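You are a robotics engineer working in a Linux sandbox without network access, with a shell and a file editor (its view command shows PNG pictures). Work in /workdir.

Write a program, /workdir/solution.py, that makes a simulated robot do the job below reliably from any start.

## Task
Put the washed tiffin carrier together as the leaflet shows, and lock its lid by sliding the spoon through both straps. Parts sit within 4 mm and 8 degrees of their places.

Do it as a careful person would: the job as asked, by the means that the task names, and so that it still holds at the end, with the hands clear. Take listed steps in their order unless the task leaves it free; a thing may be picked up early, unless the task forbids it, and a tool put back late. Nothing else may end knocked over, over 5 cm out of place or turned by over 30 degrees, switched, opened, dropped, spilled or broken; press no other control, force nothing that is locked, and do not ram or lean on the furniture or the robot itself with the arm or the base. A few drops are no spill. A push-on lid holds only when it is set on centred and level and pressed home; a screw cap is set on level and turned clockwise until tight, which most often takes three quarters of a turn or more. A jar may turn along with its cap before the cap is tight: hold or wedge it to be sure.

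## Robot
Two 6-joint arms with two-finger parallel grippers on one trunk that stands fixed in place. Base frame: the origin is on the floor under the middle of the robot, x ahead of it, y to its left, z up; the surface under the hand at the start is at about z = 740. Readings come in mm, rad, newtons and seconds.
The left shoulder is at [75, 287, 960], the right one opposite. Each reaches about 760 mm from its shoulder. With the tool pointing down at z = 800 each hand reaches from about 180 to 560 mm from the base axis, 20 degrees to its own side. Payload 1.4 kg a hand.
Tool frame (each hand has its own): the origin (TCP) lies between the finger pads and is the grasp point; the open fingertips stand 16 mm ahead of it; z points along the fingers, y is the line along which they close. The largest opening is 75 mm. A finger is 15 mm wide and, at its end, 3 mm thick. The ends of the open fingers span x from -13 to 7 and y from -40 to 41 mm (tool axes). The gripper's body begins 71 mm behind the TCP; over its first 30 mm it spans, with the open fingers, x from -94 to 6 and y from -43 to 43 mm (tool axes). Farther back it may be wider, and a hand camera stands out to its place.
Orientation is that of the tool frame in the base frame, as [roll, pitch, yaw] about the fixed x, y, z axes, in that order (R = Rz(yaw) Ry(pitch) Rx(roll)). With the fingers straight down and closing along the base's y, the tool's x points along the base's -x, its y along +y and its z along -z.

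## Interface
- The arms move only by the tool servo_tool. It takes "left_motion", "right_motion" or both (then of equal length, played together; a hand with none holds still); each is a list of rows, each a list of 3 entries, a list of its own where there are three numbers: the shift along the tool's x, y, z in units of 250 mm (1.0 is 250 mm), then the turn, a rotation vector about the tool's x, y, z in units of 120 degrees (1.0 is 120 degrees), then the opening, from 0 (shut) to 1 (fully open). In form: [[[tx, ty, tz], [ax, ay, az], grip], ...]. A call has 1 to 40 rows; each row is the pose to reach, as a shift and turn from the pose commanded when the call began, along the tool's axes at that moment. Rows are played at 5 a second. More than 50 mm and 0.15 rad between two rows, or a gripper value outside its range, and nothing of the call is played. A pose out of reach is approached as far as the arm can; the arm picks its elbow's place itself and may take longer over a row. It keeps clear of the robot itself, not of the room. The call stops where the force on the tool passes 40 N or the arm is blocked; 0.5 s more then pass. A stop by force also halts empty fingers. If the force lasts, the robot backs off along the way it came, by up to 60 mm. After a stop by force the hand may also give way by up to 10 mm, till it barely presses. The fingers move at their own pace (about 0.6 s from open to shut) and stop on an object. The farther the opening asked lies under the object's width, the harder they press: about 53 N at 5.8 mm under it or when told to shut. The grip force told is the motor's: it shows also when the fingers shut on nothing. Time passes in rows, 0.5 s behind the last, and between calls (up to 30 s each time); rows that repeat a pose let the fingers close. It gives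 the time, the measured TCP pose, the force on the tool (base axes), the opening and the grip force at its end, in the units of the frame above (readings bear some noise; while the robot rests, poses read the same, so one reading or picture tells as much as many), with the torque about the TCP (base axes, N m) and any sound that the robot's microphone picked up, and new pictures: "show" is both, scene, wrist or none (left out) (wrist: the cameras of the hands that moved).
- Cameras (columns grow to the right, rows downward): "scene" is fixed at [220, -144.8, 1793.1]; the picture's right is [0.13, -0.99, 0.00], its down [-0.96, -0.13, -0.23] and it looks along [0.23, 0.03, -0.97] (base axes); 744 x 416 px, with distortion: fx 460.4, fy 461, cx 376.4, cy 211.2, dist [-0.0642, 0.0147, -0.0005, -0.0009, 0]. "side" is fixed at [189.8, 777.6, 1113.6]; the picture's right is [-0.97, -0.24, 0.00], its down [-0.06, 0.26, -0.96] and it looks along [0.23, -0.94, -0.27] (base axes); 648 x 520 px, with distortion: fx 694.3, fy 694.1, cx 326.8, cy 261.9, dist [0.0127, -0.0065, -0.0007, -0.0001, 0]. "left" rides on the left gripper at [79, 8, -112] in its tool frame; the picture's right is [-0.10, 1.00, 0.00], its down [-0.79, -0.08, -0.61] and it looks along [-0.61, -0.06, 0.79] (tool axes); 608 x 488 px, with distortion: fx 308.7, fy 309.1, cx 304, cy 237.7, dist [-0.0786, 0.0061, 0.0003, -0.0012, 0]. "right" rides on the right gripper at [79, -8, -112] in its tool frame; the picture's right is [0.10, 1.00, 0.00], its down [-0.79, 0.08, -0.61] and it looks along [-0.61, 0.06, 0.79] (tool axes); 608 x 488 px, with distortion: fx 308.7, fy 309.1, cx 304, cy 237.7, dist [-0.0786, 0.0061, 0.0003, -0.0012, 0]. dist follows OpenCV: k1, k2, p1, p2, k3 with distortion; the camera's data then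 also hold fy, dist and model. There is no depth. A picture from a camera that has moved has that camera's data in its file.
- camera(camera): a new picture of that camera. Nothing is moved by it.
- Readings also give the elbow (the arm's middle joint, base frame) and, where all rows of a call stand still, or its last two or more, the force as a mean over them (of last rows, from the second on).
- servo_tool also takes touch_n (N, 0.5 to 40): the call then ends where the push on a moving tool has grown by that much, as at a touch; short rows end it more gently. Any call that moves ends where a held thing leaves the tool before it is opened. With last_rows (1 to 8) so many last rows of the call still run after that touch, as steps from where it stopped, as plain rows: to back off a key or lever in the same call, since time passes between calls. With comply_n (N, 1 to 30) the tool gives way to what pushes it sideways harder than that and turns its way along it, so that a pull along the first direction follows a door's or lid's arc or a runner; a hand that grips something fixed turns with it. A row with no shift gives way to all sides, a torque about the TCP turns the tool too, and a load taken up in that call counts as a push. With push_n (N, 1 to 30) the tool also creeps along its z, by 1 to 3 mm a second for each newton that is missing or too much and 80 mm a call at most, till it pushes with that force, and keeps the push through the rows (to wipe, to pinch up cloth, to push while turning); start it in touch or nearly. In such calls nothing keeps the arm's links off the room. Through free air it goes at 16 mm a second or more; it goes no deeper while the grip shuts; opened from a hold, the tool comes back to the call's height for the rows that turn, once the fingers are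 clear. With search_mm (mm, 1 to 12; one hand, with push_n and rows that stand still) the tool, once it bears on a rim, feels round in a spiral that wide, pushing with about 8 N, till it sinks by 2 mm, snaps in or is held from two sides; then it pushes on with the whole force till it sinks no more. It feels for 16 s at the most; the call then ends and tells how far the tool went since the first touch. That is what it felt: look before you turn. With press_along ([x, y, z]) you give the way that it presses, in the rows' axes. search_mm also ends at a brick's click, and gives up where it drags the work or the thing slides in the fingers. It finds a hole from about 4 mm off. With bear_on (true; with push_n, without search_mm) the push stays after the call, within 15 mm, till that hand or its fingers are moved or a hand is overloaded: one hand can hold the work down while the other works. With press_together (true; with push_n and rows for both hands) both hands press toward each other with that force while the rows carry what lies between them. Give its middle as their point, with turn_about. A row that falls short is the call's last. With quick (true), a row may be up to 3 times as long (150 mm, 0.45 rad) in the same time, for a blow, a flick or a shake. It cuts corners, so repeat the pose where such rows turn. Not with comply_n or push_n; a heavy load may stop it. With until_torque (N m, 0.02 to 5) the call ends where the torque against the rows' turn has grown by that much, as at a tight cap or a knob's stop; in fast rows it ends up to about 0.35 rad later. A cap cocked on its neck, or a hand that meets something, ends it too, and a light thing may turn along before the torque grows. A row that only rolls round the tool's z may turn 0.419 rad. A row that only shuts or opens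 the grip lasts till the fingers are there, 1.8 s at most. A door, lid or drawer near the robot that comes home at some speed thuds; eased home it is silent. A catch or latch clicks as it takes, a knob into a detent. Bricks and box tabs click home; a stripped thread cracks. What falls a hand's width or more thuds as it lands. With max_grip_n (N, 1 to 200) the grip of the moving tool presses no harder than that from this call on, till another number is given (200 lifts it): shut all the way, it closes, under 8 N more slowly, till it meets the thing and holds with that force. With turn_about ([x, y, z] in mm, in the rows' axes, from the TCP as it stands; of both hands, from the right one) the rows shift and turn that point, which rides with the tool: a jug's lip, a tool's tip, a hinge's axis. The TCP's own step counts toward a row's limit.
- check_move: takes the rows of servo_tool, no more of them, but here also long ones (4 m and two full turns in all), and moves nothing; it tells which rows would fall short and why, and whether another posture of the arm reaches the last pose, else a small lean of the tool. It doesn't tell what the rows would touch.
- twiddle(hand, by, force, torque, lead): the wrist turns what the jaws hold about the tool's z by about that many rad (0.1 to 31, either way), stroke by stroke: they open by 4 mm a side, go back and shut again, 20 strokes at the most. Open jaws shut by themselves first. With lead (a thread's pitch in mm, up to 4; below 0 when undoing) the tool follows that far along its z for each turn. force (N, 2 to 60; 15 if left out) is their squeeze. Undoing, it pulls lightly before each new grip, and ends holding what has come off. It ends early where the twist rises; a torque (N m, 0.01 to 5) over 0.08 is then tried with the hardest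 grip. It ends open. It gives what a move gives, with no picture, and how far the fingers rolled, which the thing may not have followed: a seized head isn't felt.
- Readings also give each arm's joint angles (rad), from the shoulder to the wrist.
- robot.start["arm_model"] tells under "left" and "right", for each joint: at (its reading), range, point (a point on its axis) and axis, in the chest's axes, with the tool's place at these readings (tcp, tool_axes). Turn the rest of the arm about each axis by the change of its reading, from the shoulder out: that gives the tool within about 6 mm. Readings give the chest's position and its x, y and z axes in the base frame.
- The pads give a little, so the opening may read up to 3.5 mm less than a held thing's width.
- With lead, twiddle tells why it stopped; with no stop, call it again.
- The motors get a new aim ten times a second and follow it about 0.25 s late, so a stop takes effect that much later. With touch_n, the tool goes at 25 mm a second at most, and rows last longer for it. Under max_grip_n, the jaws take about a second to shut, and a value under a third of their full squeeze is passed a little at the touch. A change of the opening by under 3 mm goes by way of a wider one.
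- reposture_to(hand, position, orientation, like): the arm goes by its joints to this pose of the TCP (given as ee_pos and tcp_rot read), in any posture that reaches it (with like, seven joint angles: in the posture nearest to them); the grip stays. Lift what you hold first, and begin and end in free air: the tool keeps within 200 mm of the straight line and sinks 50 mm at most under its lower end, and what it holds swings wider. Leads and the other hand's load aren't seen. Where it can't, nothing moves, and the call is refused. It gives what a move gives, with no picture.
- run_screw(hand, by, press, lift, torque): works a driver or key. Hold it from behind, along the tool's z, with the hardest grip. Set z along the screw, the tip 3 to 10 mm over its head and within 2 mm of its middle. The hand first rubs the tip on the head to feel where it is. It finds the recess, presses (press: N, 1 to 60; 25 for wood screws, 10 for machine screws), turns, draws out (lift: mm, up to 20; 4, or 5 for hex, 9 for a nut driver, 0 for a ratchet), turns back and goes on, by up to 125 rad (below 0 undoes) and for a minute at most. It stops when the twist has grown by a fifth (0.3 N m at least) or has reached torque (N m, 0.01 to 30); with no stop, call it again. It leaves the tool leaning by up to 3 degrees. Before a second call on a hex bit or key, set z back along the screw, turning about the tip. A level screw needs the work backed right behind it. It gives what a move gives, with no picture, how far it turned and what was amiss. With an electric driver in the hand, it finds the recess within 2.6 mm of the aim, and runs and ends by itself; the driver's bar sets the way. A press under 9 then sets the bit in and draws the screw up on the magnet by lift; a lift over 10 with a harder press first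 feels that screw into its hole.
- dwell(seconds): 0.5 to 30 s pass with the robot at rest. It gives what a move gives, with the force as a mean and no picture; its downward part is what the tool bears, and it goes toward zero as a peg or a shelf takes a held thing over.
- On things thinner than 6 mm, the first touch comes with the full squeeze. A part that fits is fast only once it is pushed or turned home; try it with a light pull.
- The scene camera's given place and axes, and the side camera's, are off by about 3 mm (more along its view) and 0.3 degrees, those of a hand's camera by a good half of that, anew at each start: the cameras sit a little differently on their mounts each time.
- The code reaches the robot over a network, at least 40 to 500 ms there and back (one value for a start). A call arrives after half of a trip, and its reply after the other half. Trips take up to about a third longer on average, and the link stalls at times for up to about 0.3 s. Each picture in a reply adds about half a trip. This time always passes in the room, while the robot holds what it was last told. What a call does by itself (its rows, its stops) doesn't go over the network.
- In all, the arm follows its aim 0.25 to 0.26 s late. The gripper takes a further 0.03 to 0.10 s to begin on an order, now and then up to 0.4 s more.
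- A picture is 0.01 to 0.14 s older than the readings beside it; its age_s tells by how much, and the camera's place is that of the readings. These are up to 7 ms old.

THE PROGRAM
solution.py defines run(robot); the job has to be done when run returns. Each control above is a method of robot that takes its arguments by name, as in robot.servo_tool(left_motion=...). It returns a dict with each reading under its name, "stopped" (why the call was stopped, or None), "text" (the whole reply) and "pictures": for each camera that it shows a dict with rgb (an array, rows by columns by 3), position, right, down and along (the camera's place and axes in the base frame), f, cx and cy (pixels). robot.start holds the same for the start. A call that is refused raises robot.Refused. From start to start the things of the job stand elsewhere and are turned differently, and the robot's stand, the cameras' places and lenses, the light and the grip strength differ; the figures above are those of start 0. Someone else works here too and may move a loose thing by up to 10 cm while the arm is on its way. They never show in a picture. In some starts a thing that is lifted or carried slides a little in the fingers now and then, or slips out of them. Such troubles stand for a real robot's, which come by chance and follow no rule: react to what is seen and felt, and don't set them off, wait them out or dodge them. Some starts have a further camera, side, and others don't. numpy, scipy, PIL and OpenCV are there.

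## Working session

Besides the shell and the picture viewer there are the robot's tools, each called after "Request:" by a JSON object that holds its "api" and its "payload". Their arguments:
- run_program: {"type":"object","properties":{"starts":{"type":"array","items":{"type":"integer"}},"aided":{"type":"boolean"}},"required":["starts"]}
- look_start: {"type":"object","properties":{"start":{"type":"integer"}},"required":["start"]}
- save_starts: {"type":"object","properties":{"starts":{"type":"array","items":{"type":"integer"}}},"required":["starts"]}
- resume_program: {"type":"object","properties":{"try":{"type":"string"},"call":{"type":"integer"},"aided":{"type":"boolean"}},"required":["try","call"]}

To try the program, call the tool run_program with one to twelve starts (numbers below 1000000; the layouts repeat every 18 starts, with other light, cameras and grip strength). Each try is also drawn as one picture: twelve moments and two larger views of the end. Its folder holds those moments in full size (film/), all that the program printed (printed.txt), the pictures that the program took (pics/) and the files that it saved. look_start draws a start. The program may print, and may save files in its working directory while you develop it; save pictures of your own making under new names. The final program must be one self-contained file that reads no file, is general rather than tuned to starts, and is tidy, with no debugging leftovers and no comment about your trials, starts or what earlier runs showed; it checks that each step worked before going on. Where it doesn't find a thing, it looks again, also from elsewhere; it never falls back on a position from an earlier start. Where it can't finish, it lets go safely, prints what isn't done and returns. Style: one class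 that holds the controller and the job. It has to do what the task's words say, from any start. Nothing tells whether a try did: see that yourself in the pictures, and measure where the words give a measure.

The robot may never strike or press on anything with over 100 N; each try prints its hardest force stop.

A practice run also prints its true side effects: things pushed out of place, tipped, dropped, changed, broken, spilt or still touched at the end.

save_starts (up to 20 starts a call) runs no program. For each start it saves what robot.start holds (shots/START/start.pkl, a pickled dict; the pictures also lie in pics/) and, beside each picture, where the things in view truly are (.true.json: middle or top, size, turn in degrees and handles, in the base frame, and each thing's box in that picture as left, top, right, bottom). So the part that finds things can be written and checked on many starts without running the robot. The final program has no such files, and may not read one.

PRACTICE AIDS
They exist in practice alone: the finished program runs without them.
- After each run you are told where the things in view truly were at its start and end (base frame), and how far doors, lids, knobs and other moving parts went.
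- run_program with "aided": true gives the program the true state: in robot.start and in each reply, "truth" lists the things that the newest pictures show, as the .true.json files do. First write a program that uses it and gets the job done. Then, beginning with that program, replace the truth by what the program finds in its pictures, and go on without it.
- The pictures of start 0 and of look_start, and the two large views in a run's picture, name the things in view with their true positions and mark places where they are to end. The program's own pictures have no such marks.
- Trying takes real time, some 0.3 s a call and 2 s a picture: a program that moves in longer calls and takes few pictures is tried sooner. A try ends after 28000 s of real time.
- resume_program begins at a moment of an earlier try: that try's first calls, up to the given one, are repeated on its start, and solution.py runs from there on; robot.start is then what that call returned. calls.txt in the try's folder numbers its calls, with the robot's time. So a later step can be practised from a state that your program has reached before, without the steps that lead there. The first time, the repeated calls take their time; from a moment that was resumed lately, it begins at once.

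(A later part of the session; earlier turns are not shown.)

Request:
{"api": "run_program", "payload": {"starts": [0], "aided": true}}

```text
start 0: the program ran to its end; ended at 12 s after 14 calls; force stops 0; side effects: none; picture: runs/002_start0/film.png
truly, at the start (base frame, mm): tiffin frame middle [544.0, -24.0, 820.0], turned 166.0 degrees; green tin middle [330.0, -329.0, 763.0], turned -8.0 degrees; yellow tin middle [508.0, 186.0, 763.0], turned 142.0 degrees; red tin middle [327.0, 101.0, 763.0], turned 86.0 degrees; rice rack middle [385.0, -51.0, 755.0], turned -166.0 degrees; divider middle [371.0, -184.0, 755.0], turned -19.0 degrees; sauce cup middle [512.0, -215.0, 754.0], turned 177.0 degrees; tiffin lid middle [532.0, -333.0, 762.0], turned 4.0 degrees; long spoon middle [277.0, -135.0, 757.0], turned -87.0 degrees; spoon rest middle [277.0, -132.0, 748.0], turned -87.0 degrees; thumb nut middle [306.0, 330.0, 748.0], turned -90.0 degrees; new washer middle [391.0, 325.0, 759.0], turned -90.0 degrees; knurled headgear middle [476.0, 315.0, 778.0], turned -90.0 degrees
truly, at the end (base frame, mm): tiffin frame middle [544.0, -24.0, 820.0], turned 166.0 degrees; green tin middle [330.0, -329.0, 763.0], turned -8.0 degrees; yellow tin middle [508.0, 186.0, 763.0], turned 142.0 degrees; red tin middle [327.0, 101.0, 763.0], turned 86.0 degrees; rice rack middle [385.0, -51.0, 755.0], turned -166.0 degrees; divider middle [371.0, -184.0, 755.0], turned -19.0 degrees; sauce cup middle [512.0, -215.0, 754.0], turned 177.0 degrees; tiffin lid middle [532.0, -333.0, 762.0], turned 4.0 degrees; long spoon middle [277.0, -135.0, 757.0], turned -87.0 degrees; tiffin leaflet middle [735.0, -100.0, 873.0], turned -90.0 degrees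; spoon rest middle [277.0, -132.0, 748.0], turned -87.0 degrees; thumb nut middle [306.0, 330.0, 748.0], turned -90.0 degrees; new washer middle [391.0, 325.0, 759.0], turned -90.0 degrees; knurled headgear middle [476.0, 315.0, 778.0], turned -90.0 degrees
z': [740.0, 786.0]}, {'name': 'rice rack', 'centre': [385.0, -51.0, 755.0], 'size': [99.0, 99.0, 31.0], 'yaw': -166.0, 'tilt': 0, 'foot_top_z': [740.0, 771.0]}, {'name': 'divider', 'centre': [371.0, -184.0, 755.0], 'size': [76.0, 87.0, 31.0], 'yaw': -19.0, 'tilt': 0, 'foot_top_z': [740.0, 771.0]}, {'name': 'sauce cup', 'centre': [512.0, -215.0, 754.0], 'size': [50.0, 49.0, 28.0], 'yaw': 177.0, 'tilt': 0, 'foot_top_z': [740.0, 768.0]}, {'name': 'tiffin lid', 'centre': [532.0, -333.0, 762.0], 'size': [143.0, 110.0, 44.0], 'yaw': 4.0, 'tilt': 0, 'foot_top_z': [740.0, 784.0]}, {'name': 'long spoon', 'centre': [277.0, -135.0, 757.0], 'size': [206.0, 33.0, 8.0], 'yaw': -87.0, 'tilt': 0, 'foot_top_z': [753.0, 761.0]}, {'name': 'tiffin leaflet', 'centre': [735.0, -100.0, 873.0], 'size': [420.0, 193.0, 265.0], 'yaw': -90.0, 'tilt': 0, 'foot_top_z': [740.0, 1005.0]}, {'name': 'spoon rest', 'centre': [277.0, -132.0, 748.0], 'size': [120.0, 28.0, 16.0], 'yaw': -87.0, 'tilt': 0, 'foot_top_z': [740.0, 756.0]}, {'name': 'thumb nut', 'centre': [306.0, 330.0, 748.0], 'size': [23.0, 23.0, 16.0], 'yaw': -90.0, 'tilt': 0, 'foot_top_z': [740.0, 756.0]}, {'name': 'new washer', 'centre': [391.0, 325.0, 759.0], 'size': [25.0, 25.0, 39.0], 'yaw': -90.0, 'tilt': 0, 'foot_top_z': [740.0, 779.0]}, {'name': 'knurled headgear', 'centre': [476.0, 315.0, 778.0], 'size': [38.0, 38.0, 76.0], 'yaw': -90.0, 'tilt': 0, 'foot_top_z': [740.0, 815.0]}]}
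t: 7.4
left_ee_pos: [261.9, 80.6, 1012.9]
left_tcp_rot: [3.119, -0.005, 3.133]
left_force: [-0.3, -0.3, -0.5]
left_torque: [-0.01, 0.03, 0.03]
left_grip_width: 74.9
left_grasp_force: 0.0
left_joint angles: [0.735, 0.25, 0.0, 1.414, 1.497, 1.583, 0.728]
left_elbow: [123.0, 243.1, 1216.1]
right_ee_pos: [559.0, -202.1, 907.6]
right_tcp_rot: [-3.101, 0.626, 3.126]
right_force: [3.4, 1.5, 1.4]
right_torque: [0.03, 0.0, -0.02]
right_grip_width: 74.9
right_grasp_force: 0.1
right_joint angles: [0.236, 0.565, 0.0, 1.459, 0.513, 1.756, 0.206]
right_elbow: [216.9, -262.0, 1183.1]
right joints allow a turn about the tool's z of: [1.92, -2.269]
chest position: [-0.0, -0.0, 960.1]
chest axes: [[1.0, 0.0, 0.0], [0.0, 1.0, 0.0], [0.0, 0.0, 1.0]]
move right [ 570 -190  880] err [ 4.1 -0.5 24.7] [ 0.62 -3.39  0.15] F [-1.9, -0.6, 0.0] w 74.9 None t 8.6
move right [ 570 -150  880] err [ 1.8 -2.7 -2.3] [ 0.68 -0.74 -1.52] F [-5.3, -1.3, 0.3] w 74.9 None t 10.0
move right [ 500 -190  980] err [14.9  5.7 -6. ] [ 0.32 -0.4   4.49] F [2.9, -0.1, 1.4] w 74.9 None t 11.8
```

```bash
cd /workdir && ls runs/002_start0 runs/002_start0/pics; cut -c1-600 runs/002_start0/printed.txt | head -12; cat runs/002_start0/calls.txt | cut -c1-200 | head -5
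cat > dev/mont.py <<'E'
import sys, cv2, numpy as np
def mont(ims,cols,out,scale=1):
    ims=[cv2.imread(i) if isinstance(i,str) else i for i in ims]
    h=max(i.shape[0] for i in ims); w=max(i.shape[1] for i in ims)
    rows=(len(ims)+cols-1)//cols
    M=np.zeros((rows*h,cols*w,3),np.uint8)
    for k,i in enumerate(ims): M[k//cols*h:k//cols*h+i.shape[0],k%cols*w:k%cols*w+i.shape[1]]=i
    if scale!=1: M=cv2.resize(M,None,fx=scale,fy=scale,interpolation=cv2.INTER_CUBIC if scale>1 else cv2.INTER_AREA)
    cv2.imwrite(out,M)
if __name__=='__main__':
    mont(sys.argv[4:],int(sys.argv[2]),sys.argv[1],float(sys.argv[3]))
E
python3 dev/mont.py v/a.png 3 1 runs/002_start0/pics/*right.png
```

```text
runs/002_start0:
calls.txt
film
film.png
log.pkl
pics
printed.txt
solution.py

runs/002_start0/pics:
000_left.json
000_left.png
000_right.json
000_right.png
000_scene.json
000_scene.png
000_side.json
000_side.png
003_right.json
003_right.png
005_right.json
005_right.png
008_right.json
008_right.png
010_right.json
010_right.png
012_right.json
012_right.png
014_right.json
014_right.png
/workdir/runs/002_start0 ['.link', 'solution.py', 'printed.txt', 'pics'] 2
['Refused', 'start']
{'stopped': None, 'text': 'right hand would fall short: row 2 (row 2: joint 4 at its end (1 is at the shoulder); short by 236.0 mm and 0.0 rad; no clear posture reaches the last pose from here)', 'right hand would fall short': 'row 2 (row 2: joint 4 at its end (1 is at the shoulder); short by 236.0 mm and 0.0 rad; no clear posture reaches the last pose from here)', 'truth': [{'name': 'tiffin frame', 'centre': [544.0, -24.0, 820.0], 'size': [130.0, 100.0, 161.0], 'yaw': 166.0, 'tilt': 0, 'foot_top_z': [740.0, 901.0]}, {'name': 'green tin', 'centre': [330.0, -329.0, 763.0], 'size': [143.0, 111.0
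move right [ 600 -200 1010] err [-11.4   5.4   1.5] [1.1  1.32 0.17] F [-4.3, -0.7, -1.1] w 74.9 None t 3.0
move right [ 600 -100 1010] err [18.5 -2.1 12.8] [ 0.82 -4.4   1.49] F [-2.2, -0.2, -0.5] w 74.9 None t 4.6
move right [ 590    0 1010] err [  21.9 -105.8    5.9] [-0.02 -2.3  -9.09] F [-2.4, -0.8, 0.1] w 74.9 None t 5.6
move right [ 570 -200  930] err [-11.   -2.1 -22.4] [-1.8   4.15 -2.32] F [3.4, 1.5, 1.4] w 74.9 None t 7.4
{'stopped': None, 'text': 'taken', 'taken': '', 'truth': [{'name': 'tiffin frame', 'centre': [544.0, -24.0, 820.0], 'size': [130.0, 100.0, 161.0], 'yaw': 166.0, 'tilt': 0, 'foot_top_z': [740.0, 901.0]}, {'name': 'green tin', 'centre': [330.0, -329.0, 763.0], 'size': [143.0, 111.0, 46.0], 'yaw': -8.0, 'tilt': 0, 'foot_top_z': [740.0, 786.0]}, {'name': 'yellow tin', 'centre': [508.0, 186.0, 763.0], 'size': [143.0, 111.0, 46.0], 'yaw': 142.0, 'tilt': 0, 'foot_top_z': [740.0, 786.0]}, {'name': 'red tin', 'centre': [327.0, 101.0, 763.0], 'size': [143.0, 111.0, 46.0], 'yaw': 86.0, 'tilt': 0, 'foot_t
t: 7.4
left_ee_pos: [261.9, 80.6, 1012.9]
left_tcp_rot: [3.119, -0.005, 3.133]
left_force: [-0.3, -0.3, -0.5]
1 0.1 s check_move
2 3.0 s servo_tool
3 3.1 s camera
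4 4.6 s servo_tool
5 4.7 s camera
```

View /workdir/v/a.png

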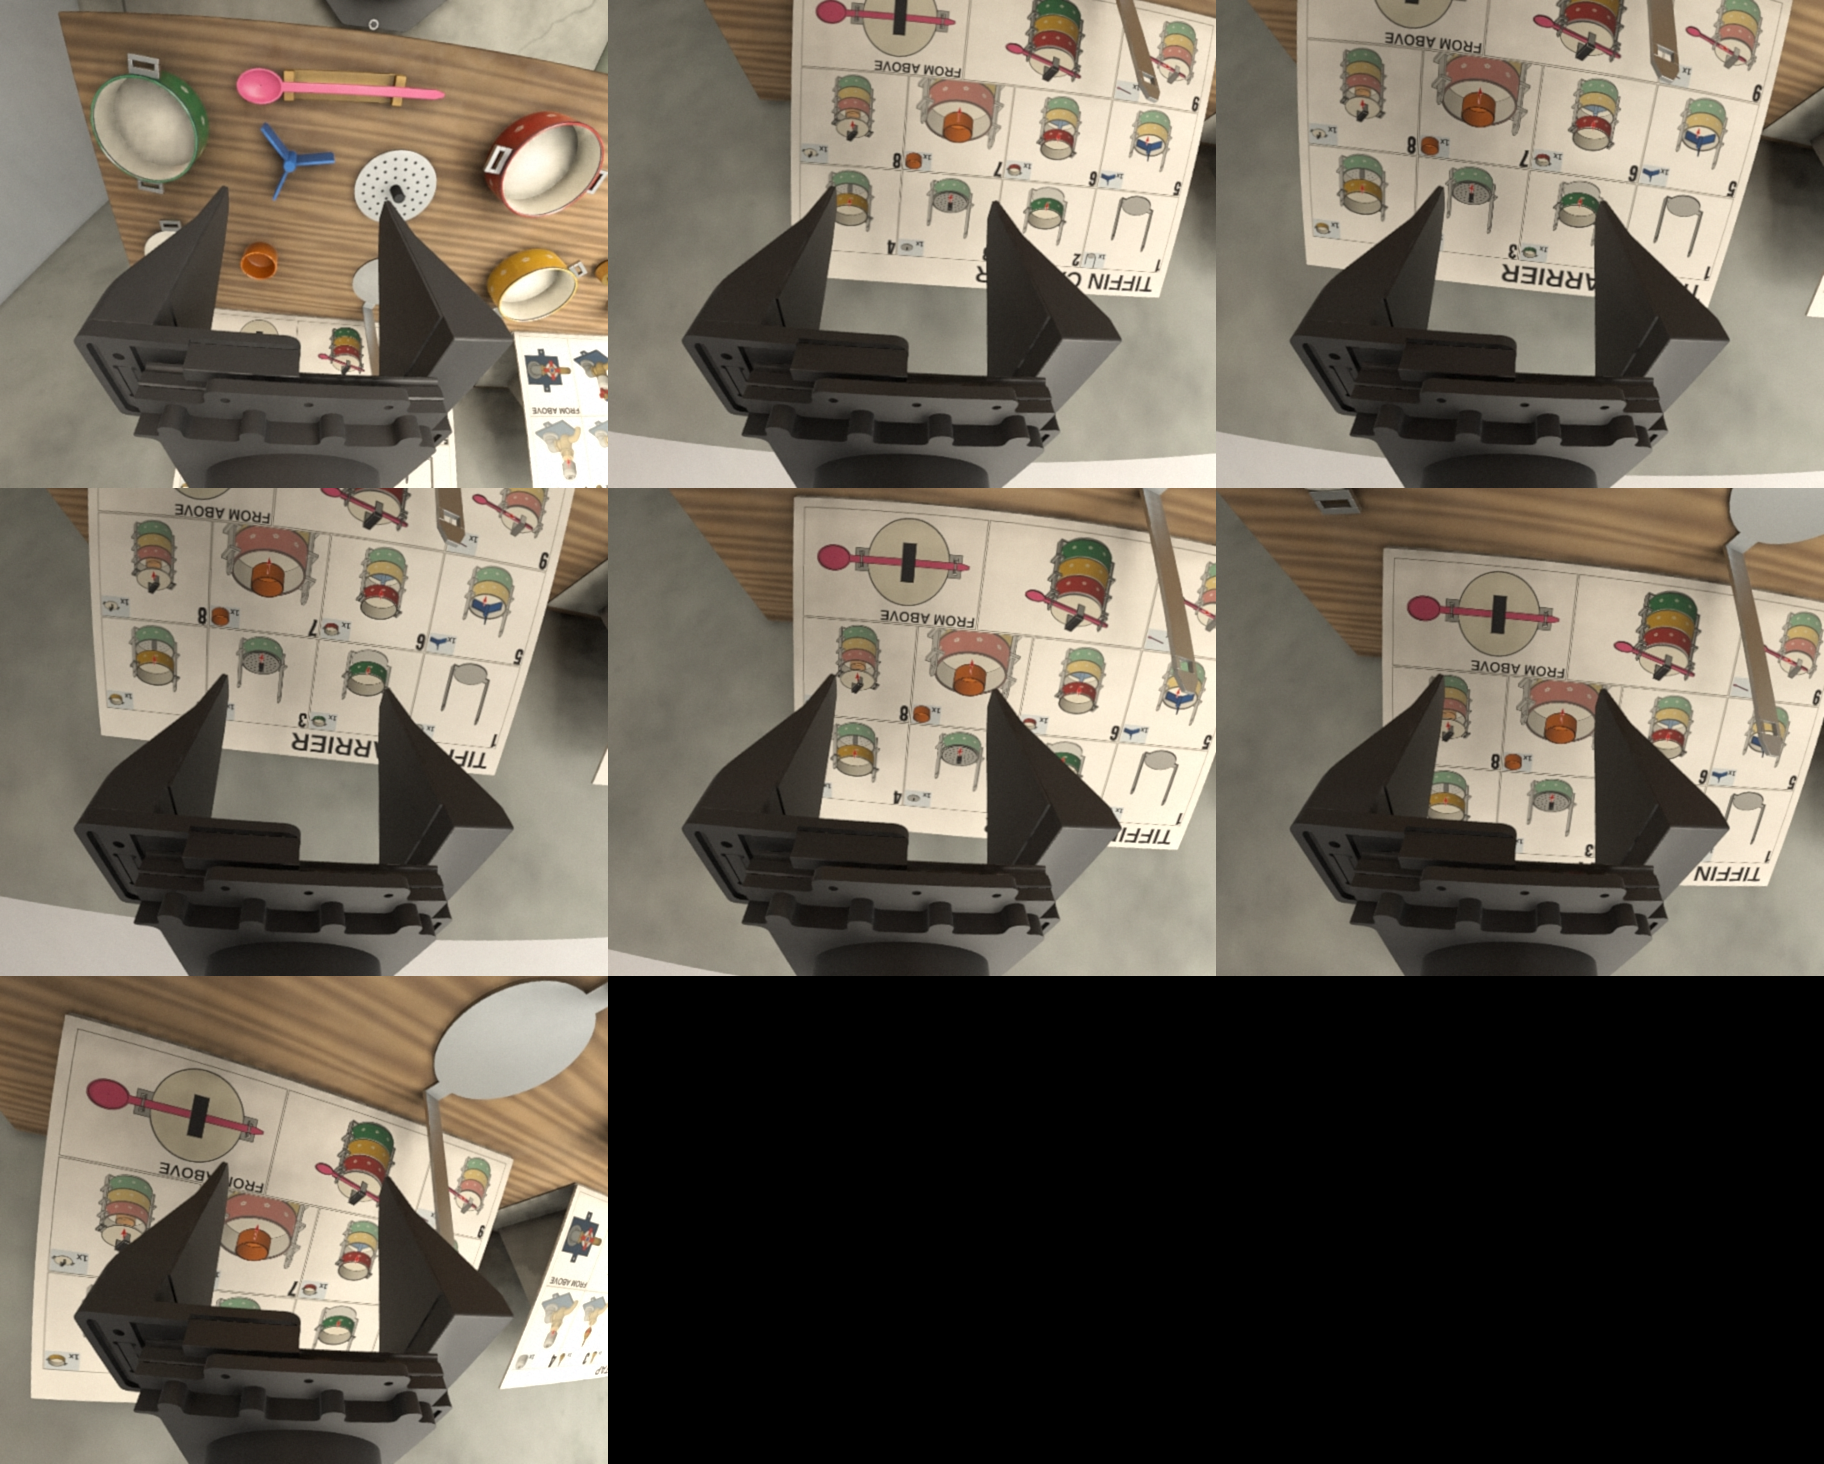

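```bash
cd /workdir && python3 -c "
import cv2, numpy as np
a=cv2.imread('runs/002_start0/pics/008_right.png')[0:290,80:580][::-1,::-1]
b=cv2.imread('runs/002_start0/pics/010_right.png')[0:230,108:608][::-1,::-1]
cv2.imwrite('v/a.png',cv2.resize(np.vstack([a,b]),None,fx=3,fy=3,interpolation=cv2.INTER_LANCZOS4))"
```

```text
(no output)
```

View /workdir/v/a.png

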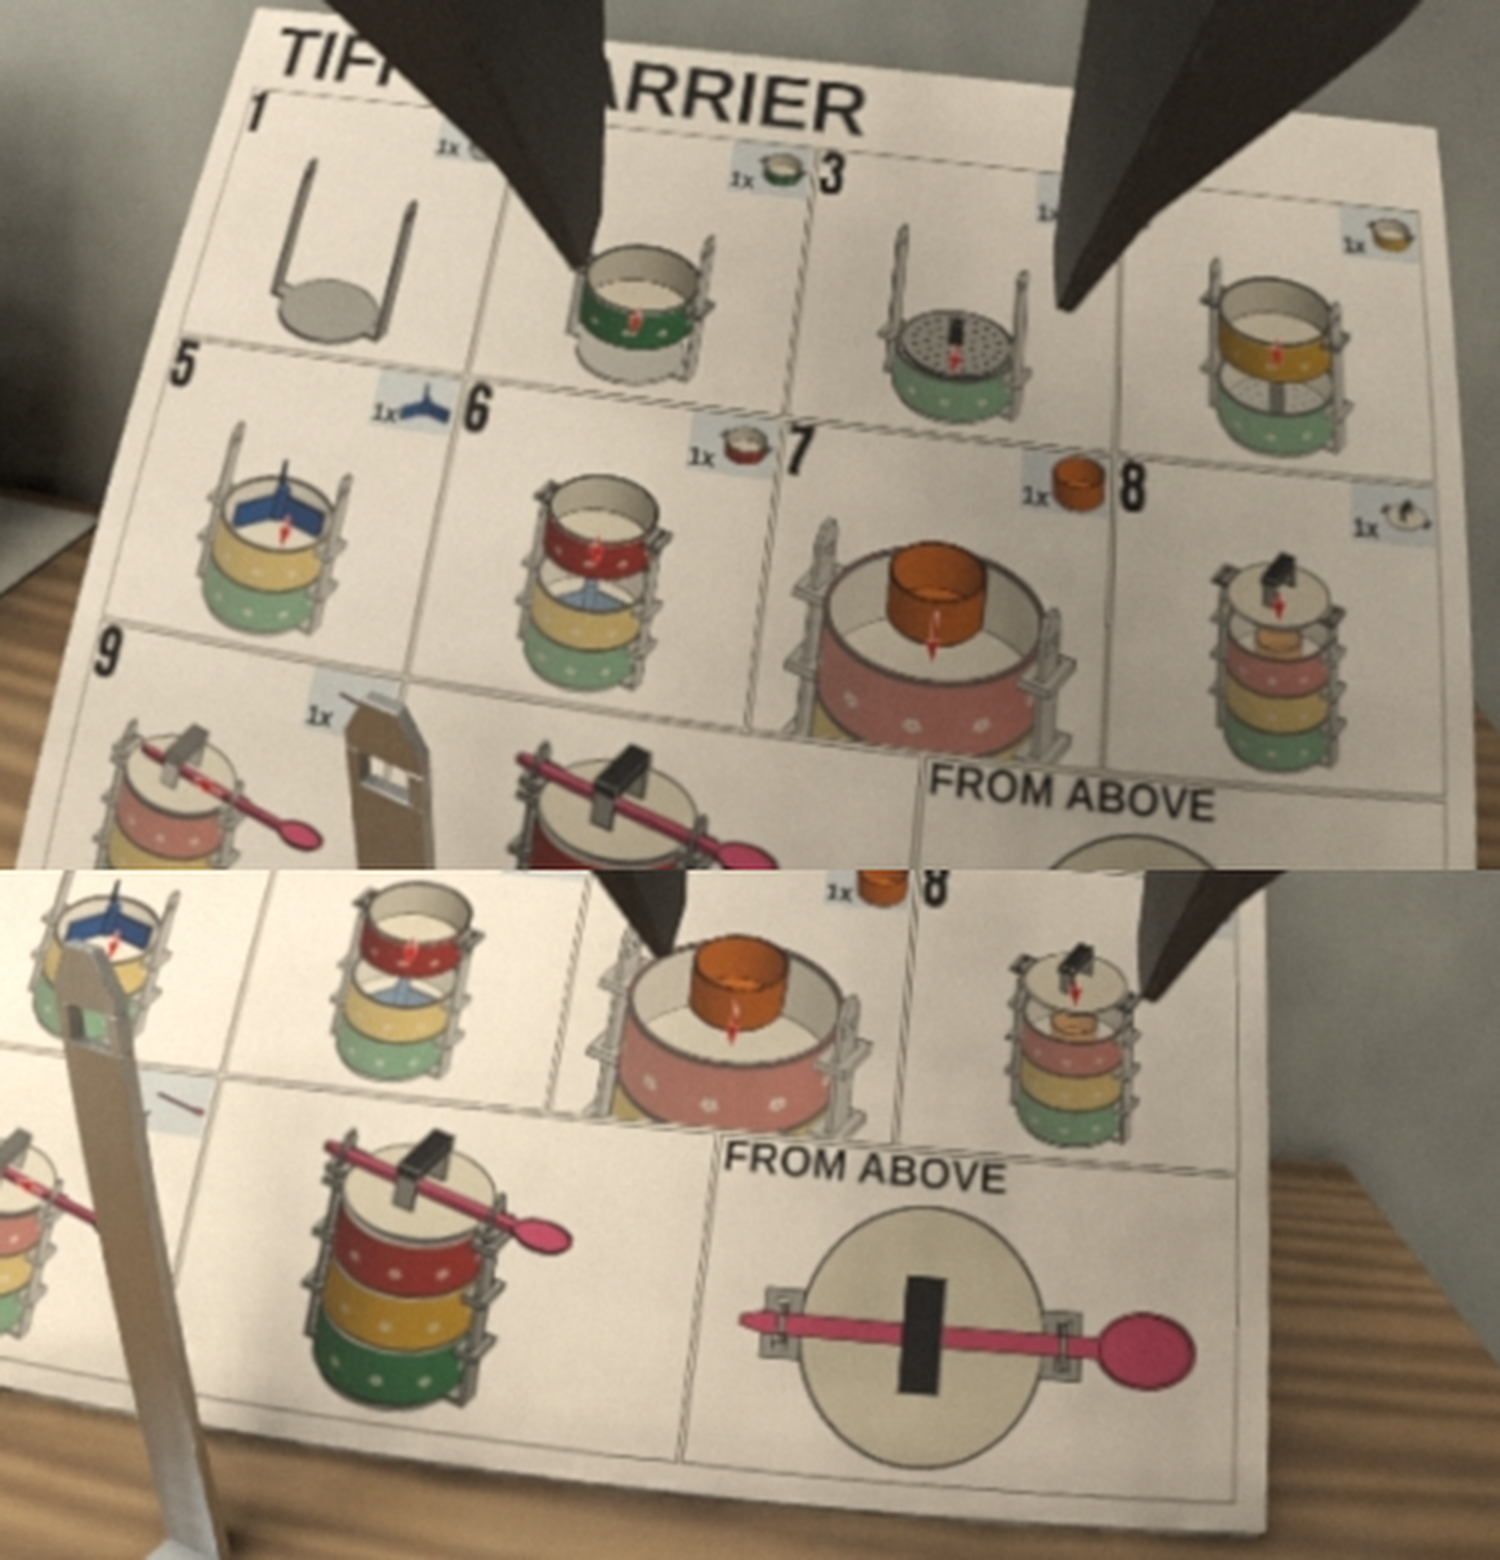

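```bash
cd /workdir && cat > dev/base1.py <<'E'
import numpy as np, pickle, time, os
from scipy.spatial.transform import Rotation as Rot
def rv(v):
    v=np.asarray(v,float); a=np.linalg.norm(v)
    if a<1e-12: return np.eye(3)
    x,y,z=v/a; K=np.array([[0,-z,y],[z,0,-x],[-y,x,0]])
    return np.eye(3)+np.sin(a)*K+(1-np.cos(a))*K@K
def logR(R): return Rot.from_matrix(R).as_rotvec()
def mk(p,R=np.eye(3)):
    T=np.eye(4); T[:3,:3]=R; T[:3,3]=p; return T
inv=np.linalg.inv
DOWN=np.diag([-1.,1,-1])
J=[0,1,3,4,5,6]
def orient(yaw,tilt,roll=0):
    return rv([0,0,np.radians(yaw)])@rv([0,-np.radians(tilt),0])@DOWN@rv([0,0,np.radians(roll)])
class Kin:
    def __init__(s,m,chest):
        s.at=np.array(m['at'])[J]; s.rng=np.array(m['range'])[J]
        s.pt=np.array(m['point'])[J]+chest; s.ax=np.array(m['axis'])[J]; s.ax/=np.linalg.norm(s.ax,axis=1)[:,None]
        s.T0=mk(np.array(m['tcp'])+chest,Rot.from_matrix(np.array(m['tool_axes']).T).as_matrix())
    def fk(s,q,jac=False):
        T=np.eye(4); A=[];P=[]
        for i in range(6):
            A.append(T[:3,:3]@s.ax[i]); P.append(T[:3,:3]@s.pt[i]+T[:3,3])
            R=rv(s.ax[i]*(q[i]-s.at[i])); T=T@mk(s.pt[i]-R@s.pt[i],R)
        T=T@s.T0
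        if not jac: return T
        A=np.array(A);P=np.array(P)
        return T,np.vstack([np.cross(A,T[:3,3]-P).T,A.T])
    def ik(s,T,q,it=40):
        q=np.array(q,float); W=np.array([1,1,1,200,200,200.])
        for _ in range(it):
            F,Jm=s.fk(q,True); e=np.r_[T[:3,3]-F[:3,3],logR(T[:3,:3]@F[:3,:3].T)]*W
            if np.linalg.norm(e)<.01: break
            Jm=Jm*W[:,None]; d=np.linalg.solve(Jm.T@Jm+25*np.eye(6),Jm.T@e)
            q=np.clip(q+d*min(1,.4/np.abs(d).max()),s.rng[:,0],s.rng[:,1])
        return q,np.linalg.norm(e)
class X:
    def __init__(s,robot):
        s.r=robot; s.last=robot.start; H=('left','right')
        s.grip={h:min(1,robot.start[h+'_grip_width']/74.9) for h in H}; s.log=[]; s.mlog=[]
        s.k={h:Kin(robot.start['arm_model'][h],np.array([0,0,960.])) for h in H}
        s.cq={h:s.q(h) for h in H}
    def pose(s,h):
        return mk(s.last[h+'_ee_pos'],Rot.from_euler('xyz',s.last[h+'_tcp_rot']).as_matrix())
    def q(s,h): return np.array(s.last[h+'_joint angles'])[J]
    def play(s,h,qs,grip=None,**kw):
        if grip is not None: s.grip[h]=grip
        k=s.k[h]; T0=inv(k.fk(s.cq[h])); rows=[]
        for q in qs:
            D=T0@k.fk(q); rows.append([list(D[:3,3]/250),list(logR(D[:3,:3])/np.radians(120)),s.grip[h]])
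        s.last=s.r.servo_tool(**{h+'_motion':rows},**kw); s.cq[h]=np.array(qs[-1])
        s.mlog.append((h,s.cq[h].copy(),{k:v for k,v in s.last.items() if k not in('pictures','truth')}))
        if s.last['stopped']: print('STOP',s.last['stopped'])
        return s.last
    def jmove(s,h,q,**kw):
        q0=s.cq[h]; k=s.k[h]; n=1
        while True:
            qs=[q0+(q-q0)*i/n for i in range(n+1)]; Ts=[k.fk(a) for a in qs]
            if all(np.linalg.norm(a[:3,3]-b[:3,3])<35 and np.linalg.norm(logR(a[:3,:3].T@b[:3,:3]))<.13 for a,b in zip(Ts,Ts[1:])): break
            n+=1
        return s.play(h,qs[1:],**kw)
    def move(s,h,T,step=30,hold=0,**kw):
        k=s.k[h]; T0=k.fk(s.cq[h]); d=T[:3,3]-T0[:3,3]; w=logR(T[:3,:3]@T0[:3,:3].T)
        n=int(max(1,np.ceil(np.linalg.norm(d)/step),np.ceil(np.linalg.norm(w)/.12))); q=s.cq[h]; qs=[]
        for i in range(1,n+1):
            q,e=k.ik(mk(T0[:3,3]+d*i/n,rv(w*i/n)@T0[:3,:3]),q); qs.append(q)
        qs+=[q]*hold
        for i in range(0,len(qs),40): s.play(h,qs[i:i+40],**kw)
        P=s.pose(h)
        print('move',h,np.round(T[:3,3],1),'ik %.1f'%e,'err',np.round(P[:3,3]-T[:3,3],1),np.round(np.degrees(logR(P[:3,:3]@T[:3,:3].T)),2),'F',s.last[h+'_force'],'w',s.last[h+'_grip_width'],s.last['stopped'],'t',s.last['t'])
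    def pic(s,c,tag=''):
        r=s.r.camera(camera=c)
        s.log.append((tag,c,r,{k:v for k,v in s.last.items() if k!='pictures'}))
        return r
    def save(s):
        pickle.dump((s.r.start,s.log,s.mlog),open('log.pkl','wb'))
E
cat dev/base1.py > solution.py; cat >> solution.py <<'E'
def run(robot):
    x=X(robot); h='right'
    x.move('left',mk([300,330,980],orient(0,0)))
    x.move(h,mk([400,-230,900],orient(10,15)))
    q0=x.cq[h].copy()
    seq=list(np.arange(0,.061,.005))+list(np.arange(.055,-.061,-.005))+list(np.arange(-.055,.001,.005))
    for a in seq: x.jmove(h,q0+a*np.array([1,1,1,-1,1,1]))
    for a in [.1,0,-.1,0,.1,0,0,0]+list(np.arange(-.002,-.03,-.002)): x.jmove(h,q0+a*np.array([1,1,1,-1,1,1]))
    rs=np.random.RandomState(0)
    for i in range(30):
        x.move(h,mk([rs.uniform(280,430),rs.uniform(-400,-150),rs.uniform(840,980)],orient(rs.uniform(-20,40),rs.uniform(0,35),rs.uniform(-40,40))))
    x.save()
E
```

```text
(no output)
```

Request:
{"api": "run_program", "payload": {"starts": [0,3]}}

```text
start 0: the program ran to its end; ended at 119 s after 103 calls; force stops 0; side effects: none; picture: runs/003_start0/film.png
truly, at the start (base frame, mm): tiffin frame middle [544.0, -24.0, 820.0], turned 166.0 degrees; green tin middle [330.0, -329.0, 763.0], turned -8.0 degrees; yellow tin middle [508.0, 186.0, 763.0], turned 142.0 degrees; red tin middle [327.0, 101.0, 763.0], turned 86.0 degrees; rice rack middle [385.0, -51.0, 755.0], turned -166.0 degrees; divider middle [371.0, -184.0, 755.0], turned -19.0 degrees; sauce cup middle [512.0, -215.0, 754.0], turned 177.0 degrees; tiffin lid middle [532.0, -333.0, 762.0], turned 4.0 degrees; long spoon middle [277.0, -135.0, 757.0], turned -87.0 degrees; spoon rest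 middle [277.0, -132.0, 748.0], turned -87.0 degrees; thumb nut middle [306.0, 330.0, 748.0], turned -90.0 degrees; new washer middle [391.0, 325.0, 759.0], turned -90.0 degrees; knurled headgear middle [476.0, 315.0, 778.0], turned -90.0 degrees
truly, at the end (base frame, mm): tiffin frame middle [544.0, -24.0, 820.0], turned 166.0 degrees; green tin middle [330.0, -329.0, 763.0], turned -8.0 degrees; yellow tin middle [508.0, 186.0, 763.0], turned 142.0 degrees; red tin middle [327.0, 101.0, 763.0], turned 86.0 degrees; rice rack middle [385.0, -51.0, 755.0], turned -166.0 degrees; divider middle [371.0, -184.0, 755.0], turned -19.0 degrees; sauce cup middle [512.0, -215.0, 754.0], turned 177.0 degrees; tiffin lid middle [532.0, -333.0, 762.0], turned 4.0 degrees; long spoon middle [277.0, -135.0, 757.0], turned -87.0 degrees; thumb nut middle [306.0, 330.0, 748.0], turned -90.0 degrees; new washer middle [391.0, 325.0, 759.0], turned -90.0 degrees; spoon rest middle [277.0, -132.0, 748.0], turned -87.0 degrees; knurled headgear middle [476.0, 315.0, 778.0], turned -90.0 degrees; cross handle middle [311.0, 575.0, 746.0], turned -75.0 degrees; bell cover middle [546.0, 400.0, 760.0], turned -90.0 degrees; scrap tray middle [441.0, 615.0, 753.0], turned -88.0 degrees
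k 0.0 err [ 3.8  2.6 -0.7] [-0.02 -1.72  1.96] F [-1.8, 0.7, -1.4] w 74.9 None t 81.3
move right [ 303.8 -372.4  931.9] ik 0.0 err [ 2.5  2.7 -2.1] [ 0.14 -1.31  2.44] F [-2.6, 1.4, -0.8] w 74.9 None t 82.5
move right [ 403.1 -375.7  957.3] ik 0.0 err [-5.1  1.4 -3.6] [0.82 2.52 1.42] F [1.6, -1.6, 0.7] w 74.9 None t 84.1
move right [ 426.5 -248.8  943.5] ik 0.0 err [3.9 1.5 0.9] [ 1.45 -2.21 -0.83] F [-2.4, -0.7, -1.4] w 74.9 None t 86.0
move right [ 324.4 -370.3  884.5] ik 0.0 err [-3.5 -2.9 -3.3] [-0.89  2.37 -0.68] F [1.4, -0.6, 0.5] w 74.9 None t 87.8
move right [ 365.  -333.7  913.3] ik 0.0 err [-4.   0.6 -1.3] [0.55 1.61 2.06] F [2.3, -0.7, 0.1] w 74.9 None t 89.8
move right [ 327.8 -233.1  858.5] ik 0.0 err [ 3.3 -2.4  6.3] [ 0.21 -0.74 -2.07] F [0.1, -0.6, 2.4] w 74.9 None t 93.6
move right [ 368.  -395.   956.1] ik 0.0 err [ 1.9  3.7 -5.4] [-0.09 -0.13  2.21] F [0.0, 0.7, -0.5] w 74.9 None t 95.8
move right [ 390.3 -159.5  874.8] ik 0.0 err [-7.9 -6.8 -2.1] [-0.73  1.32  0.97] F [-2.0, 0.0, -0.4] w 74.9 None t 98.3
move right [ 313.5 -161.8  902.6] ik 0.0 err [4.3 1.3 1.4] [ 0.11 -0.19 -2.31] F [2.0, 0.9, 1.1] w 74.9 None t 100.1
move right [ 402.1 -300.9  963.4] ik 0.0 err [ 3.   0.2 -1.6] [-2.11 -1.52  1.1 ] F [-1.9, -0.4, -0.9] w 74.9 None t 102.1
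move right [ 388.8 -274.7  973.9] ik 0.0 err [7.1 4.6 0.3] [ 1.56 -2.3  -1.1 ] F [-2.0, -0.3, -1.2] w 74.9 None t 103.3
move right [ 282.9 -324.6  932.4] ik 0.0 err [-5.6  7.2 -0.2] [ 1.08  1.59 -0.19] F [0.1, 0.5, 1.3] w 74.9 None t 105.0
move right [ 300.3 -325.4  919.8] ik 0.0 err [-14.8   0.4  -8.3] [-1.28  2.56 -1.3 ] F [-1.5, 0.8, -2.1] w 74.9 None t 105.8
move right [ 377.8 -292.1  965.5] ik 0.0 err [ 0.9 -2.7 -1.1] [ 0.11 -2.05  2.38] F [-2.1, -0.6, -1.4] w 74.9 None t 107.5
move right [ 400.9 -224.   854. ] ik 0.0 err [-4.5 -5.5  4.3] [-1.12  1.39 -2.22] F [1.1, -0.7, 0.5] w 74.9 None t 109.1
move right [ 302.4 -183.   862.7] ik 0.0 err [ 7.   1.4 -4.2] [ 1.33 -0.42  1.7 ] F [0.9, 0.5, -0.7] w 74.9 None t 110.6
move right [ 401.1 -257.7  897. ] ik 0.0 err [-12.    4.  -11.7] [ 0.73  3.48 -0.53] F [-0.7, 0.4, -1.7] w 74.9 None t 112.2
move right [ 388.3 -183.4  976.6] ik 0.0 err [ 4.7 -0.9 -0.1] [ 0.09 -2.37 -2.1 ] F [-3.0, -1.6, -0.5] w 74.9 None t 114.7
move right [ 389.5 -357.1  912.9] ik 0.0 err [-3.3  2.6 -4. ] [ 0.21  1.59 -0.8 ] F [2.1, -1.0, 0.3] w 74.9 None t 116.7
move right [ 399.1 -344.   888.3] ik 0.0 err [-4.   0.1 -4.7] [-0.43  2.58 -2.32] F [4.0, 0.1, 0.6] w 74.9 None t 119.0

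start 3: the program ran to its end; ended at 113 s after 103 calls; force stops 0; side effects: none; picture: runs/003_start3/film.png
truly, at the start (base frame, mm): tiffin frame middle [593.0, -86.0, 820.0], turned -100.0 degrees; green tin middle [402.0, -342.0, 763.0], turned -1.0 degrees; yellow tin middle [529.0, 114.0, 763.0], turned 89.0 degrees; red tin middle [372.0, 167.0, 763.0], turned -178.0 degrees; rice rack middle [437.0, -55.0, 755.0], turned -98.0 degrees; divider middle [439.0, -199.0, 755.0], turned -33.0 degrees; sauce cup middle [544.0, -229.0, 754.0], turned -168.0 degrees; tiffin lid middle [571.0, -332.0, 762.0], turned -1.0 degrees; long spoon middle [338.0, -122.0, 757.0], turned -90.0 degrees; spoon rest middle [338.0, -118.0, 748.0], turned -90.0 degrees; thumb nut middle [356.0, 330.0, 748.0], turned -90.0 degrees; new washer middle [441.0, 325.0, 759.0], turned -90.0 degrees; knurled headgear middle [526.0, 315.0, 778.0], turned -90.0 degrees
truly, at the end (base frame, mm): tiffin frame middle [593.0, -86.0, 820.0], turned -100.0 degrees; green tin middle [402.0, -342.0, 763.0], turned -1.0 degrees; yellow tin middle [529.0, 114.0, 763.0], turned 89.0 degrees; red tin middle [372.0, 167.0, 763.0], turned -178.0 degrees; rice rack middle [437.0, -55.0, 755.0], turned -98.0 degrees; divider middle [439.0, -199.0, 755.0], turned -33.0 degrees; sauce cup middle [544.0, -229.0, 754.0], turned -168.0 degrees; tiffin lid middle [571.0, -332.0, 762.0], turned -1.0 degrees; long spoon middle [338.0, -122.0, 757.0], turned -90.0 degrees; thumb nut middle [356.0, 330.0, 748.0], turned -90.0 degrees; spoon rest middle [338.0, -118.0, 748.0], turned -90.0 degrees; new washer middle [441.0, 325.0, 759.0], turned -90.0 degrees; knurled headgear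 middle [526.0, 315.0, 778.0], turned -90.0 degrees; cross handle middle [361.0, 575.0, 746.0], turned -75.0 degrees; bell cover middle [596.0, 400.0, 760.0], turned -90.0 degrees; scrap tray middle [491.0, 615.0, 753.0], turned -88.0 degrees
 [ 4.2  3.9 -1.2] [-0.   -1.59  1.63] F [-2.0, 0.9, -1.2] w 74.9 None t 76.4
move right [ 303.8 -372.4  931.9] ik 0.0 err [ 2.2  3.5 -2. ] [ 0.13 -1.43  2.16] F [-2.0, 0.6, -1.1] w 74.9 None t 77.5
move right [ 403.1 -375.7  957.3] ik 0.0 err [-2.9  0.7 -3.5] [0.6  1.8  0.79] F [2.3, -1.5, 1.1] w 74.9 None t 79.2
move right [ 426.5 -248.8  943.5] ik 0.0 err [ 4.1  2.7 -0.5] [ 1.22 -2.26 -0.98] F [-2.5, -0.4, -1.3] w 74.9 None t 81.0
move right [ 324.4 -370.3  884.5] ik 0.0 err [-6.1  0.  -2. ] [-0.46  2.17 -0.56] F [1.4, -0.5, 0.3] w 74.9 None t 82.8
move right [ 365.  -333.7  913.3] ik 0.0 err [-2.2 -0.  -1.7] [0.49 1.33 1.14] F [1.3, -1.8, 0.5] w 74.9 None t 84.8
move right [ 327.8 -233.1  858.5] ik 0.0 err [2.5 0.1 6.8] [ 0.48 -0.69 -2.2 ] F [0.2, -0.8, 1.3] w 74.9 None t 88.4
move right [ 368.  -395.   956.1] ik 0.0 err [ 3.2  4.6 -6. ] [ 0.18 -0.24  1.8 ] F [-1.1, 1.1, -1.2] w 74.9 None t 90.6
move right [ 390.3 -159.5  874.8] ik 0.0 err [-10.4  -5.8  -1.9] [-0.7   1.5   0.82] F [-2.1, -0.5, -0.1] w 74.9 None t 93.0
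move right [ 313.5 -161.8  902.6] ik 0.0 err [ 5.7 -0.7  0.5] [ 0.23 -0.15 -2.49] F [1.1, -0.2, 1.3] w 74.9 None t 94.8
move right [ 402.1 -300.9  963.4] ik 0.0 err [ 0.6  0.6 -1.9] [-1.26 -0.74  0.62] F [-2.3, 0.5, -0.5] w 74.9 None t 96.9
move right [ 388.8 -274.7  973.9] ik 0.0 err [ 5.3  1.2 -0.2] [ 1.51 -2.31 -1.23] F [-2.7, -1.8, -2.0] w 74.9 None t 98.1
move right [ 282.9 -324.6  932.4] ik 0.0 err [-5.2  7.  -0. ] [ 1.19  1.48 -0.15] F [-0.7, 0.7, -0.1] w 74.9 None t 99.7
move right [ 300.3 -325.4  919.8] ik 0.0 err [-14.2   1.2  -8.3] [-1.29  2.56 -1.18] F [-1.5, 0.8, -1.2] w 74.9 None t 100.4
move right [ 377.8 -292.1  965.5] ik 0.0 err [ 2.  -0.3  0.1] [ 0.11 -1.92  1.97] F [-2.3, -0.1, -0.5] w 74.9 None t 102.0
move right [ 400.9 -224.   854. ] ik 0.0 err [ 0.9 -3.9  4.4] [-0.61 -0.02 -1.65] F [1.0, -0.3, 0.9] w 74.9 None t 103.8
move right [ 302.4 -183.   862.7] ik 0.0 err [ 9.   3.8 -3.9] [ 1.51 -1.04  1.5 ] F [1.6, 0.2, -0.2] w 74.9 None t 105.1
move right [ 401.1 -257.7  897. ] ik 0.0 err [-14.9   3.7 -13.7] [ 0.79  3.76 -0.36] F [-0.4, 1.0, -0.7] w 74.9 None t 106.7
move right [ 388.3 -183.4  976.6] ik 0.0 err [ 4.4 -1.   0.9] [ 0.33 -2.38 -2.04] F [-3.4, -0.9, -2.2] w 74.9 None t 109.1
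move right [ 389.5 -357.1  912.9] ik 0.0 err [-3.2  4.8 -3.6] [ 0.31  2.13 -0.5 ] F [2.8, -0.7, 1.1] w 74.9 None t 111.0
move right [ 399.1 -344.   888.3] ik 0.0 err [-5.3  0.  -4.7] [-0.45  2.35 -2.05] F [2.5, 0.0, 0.6] w 74.9 None t 113.2
```

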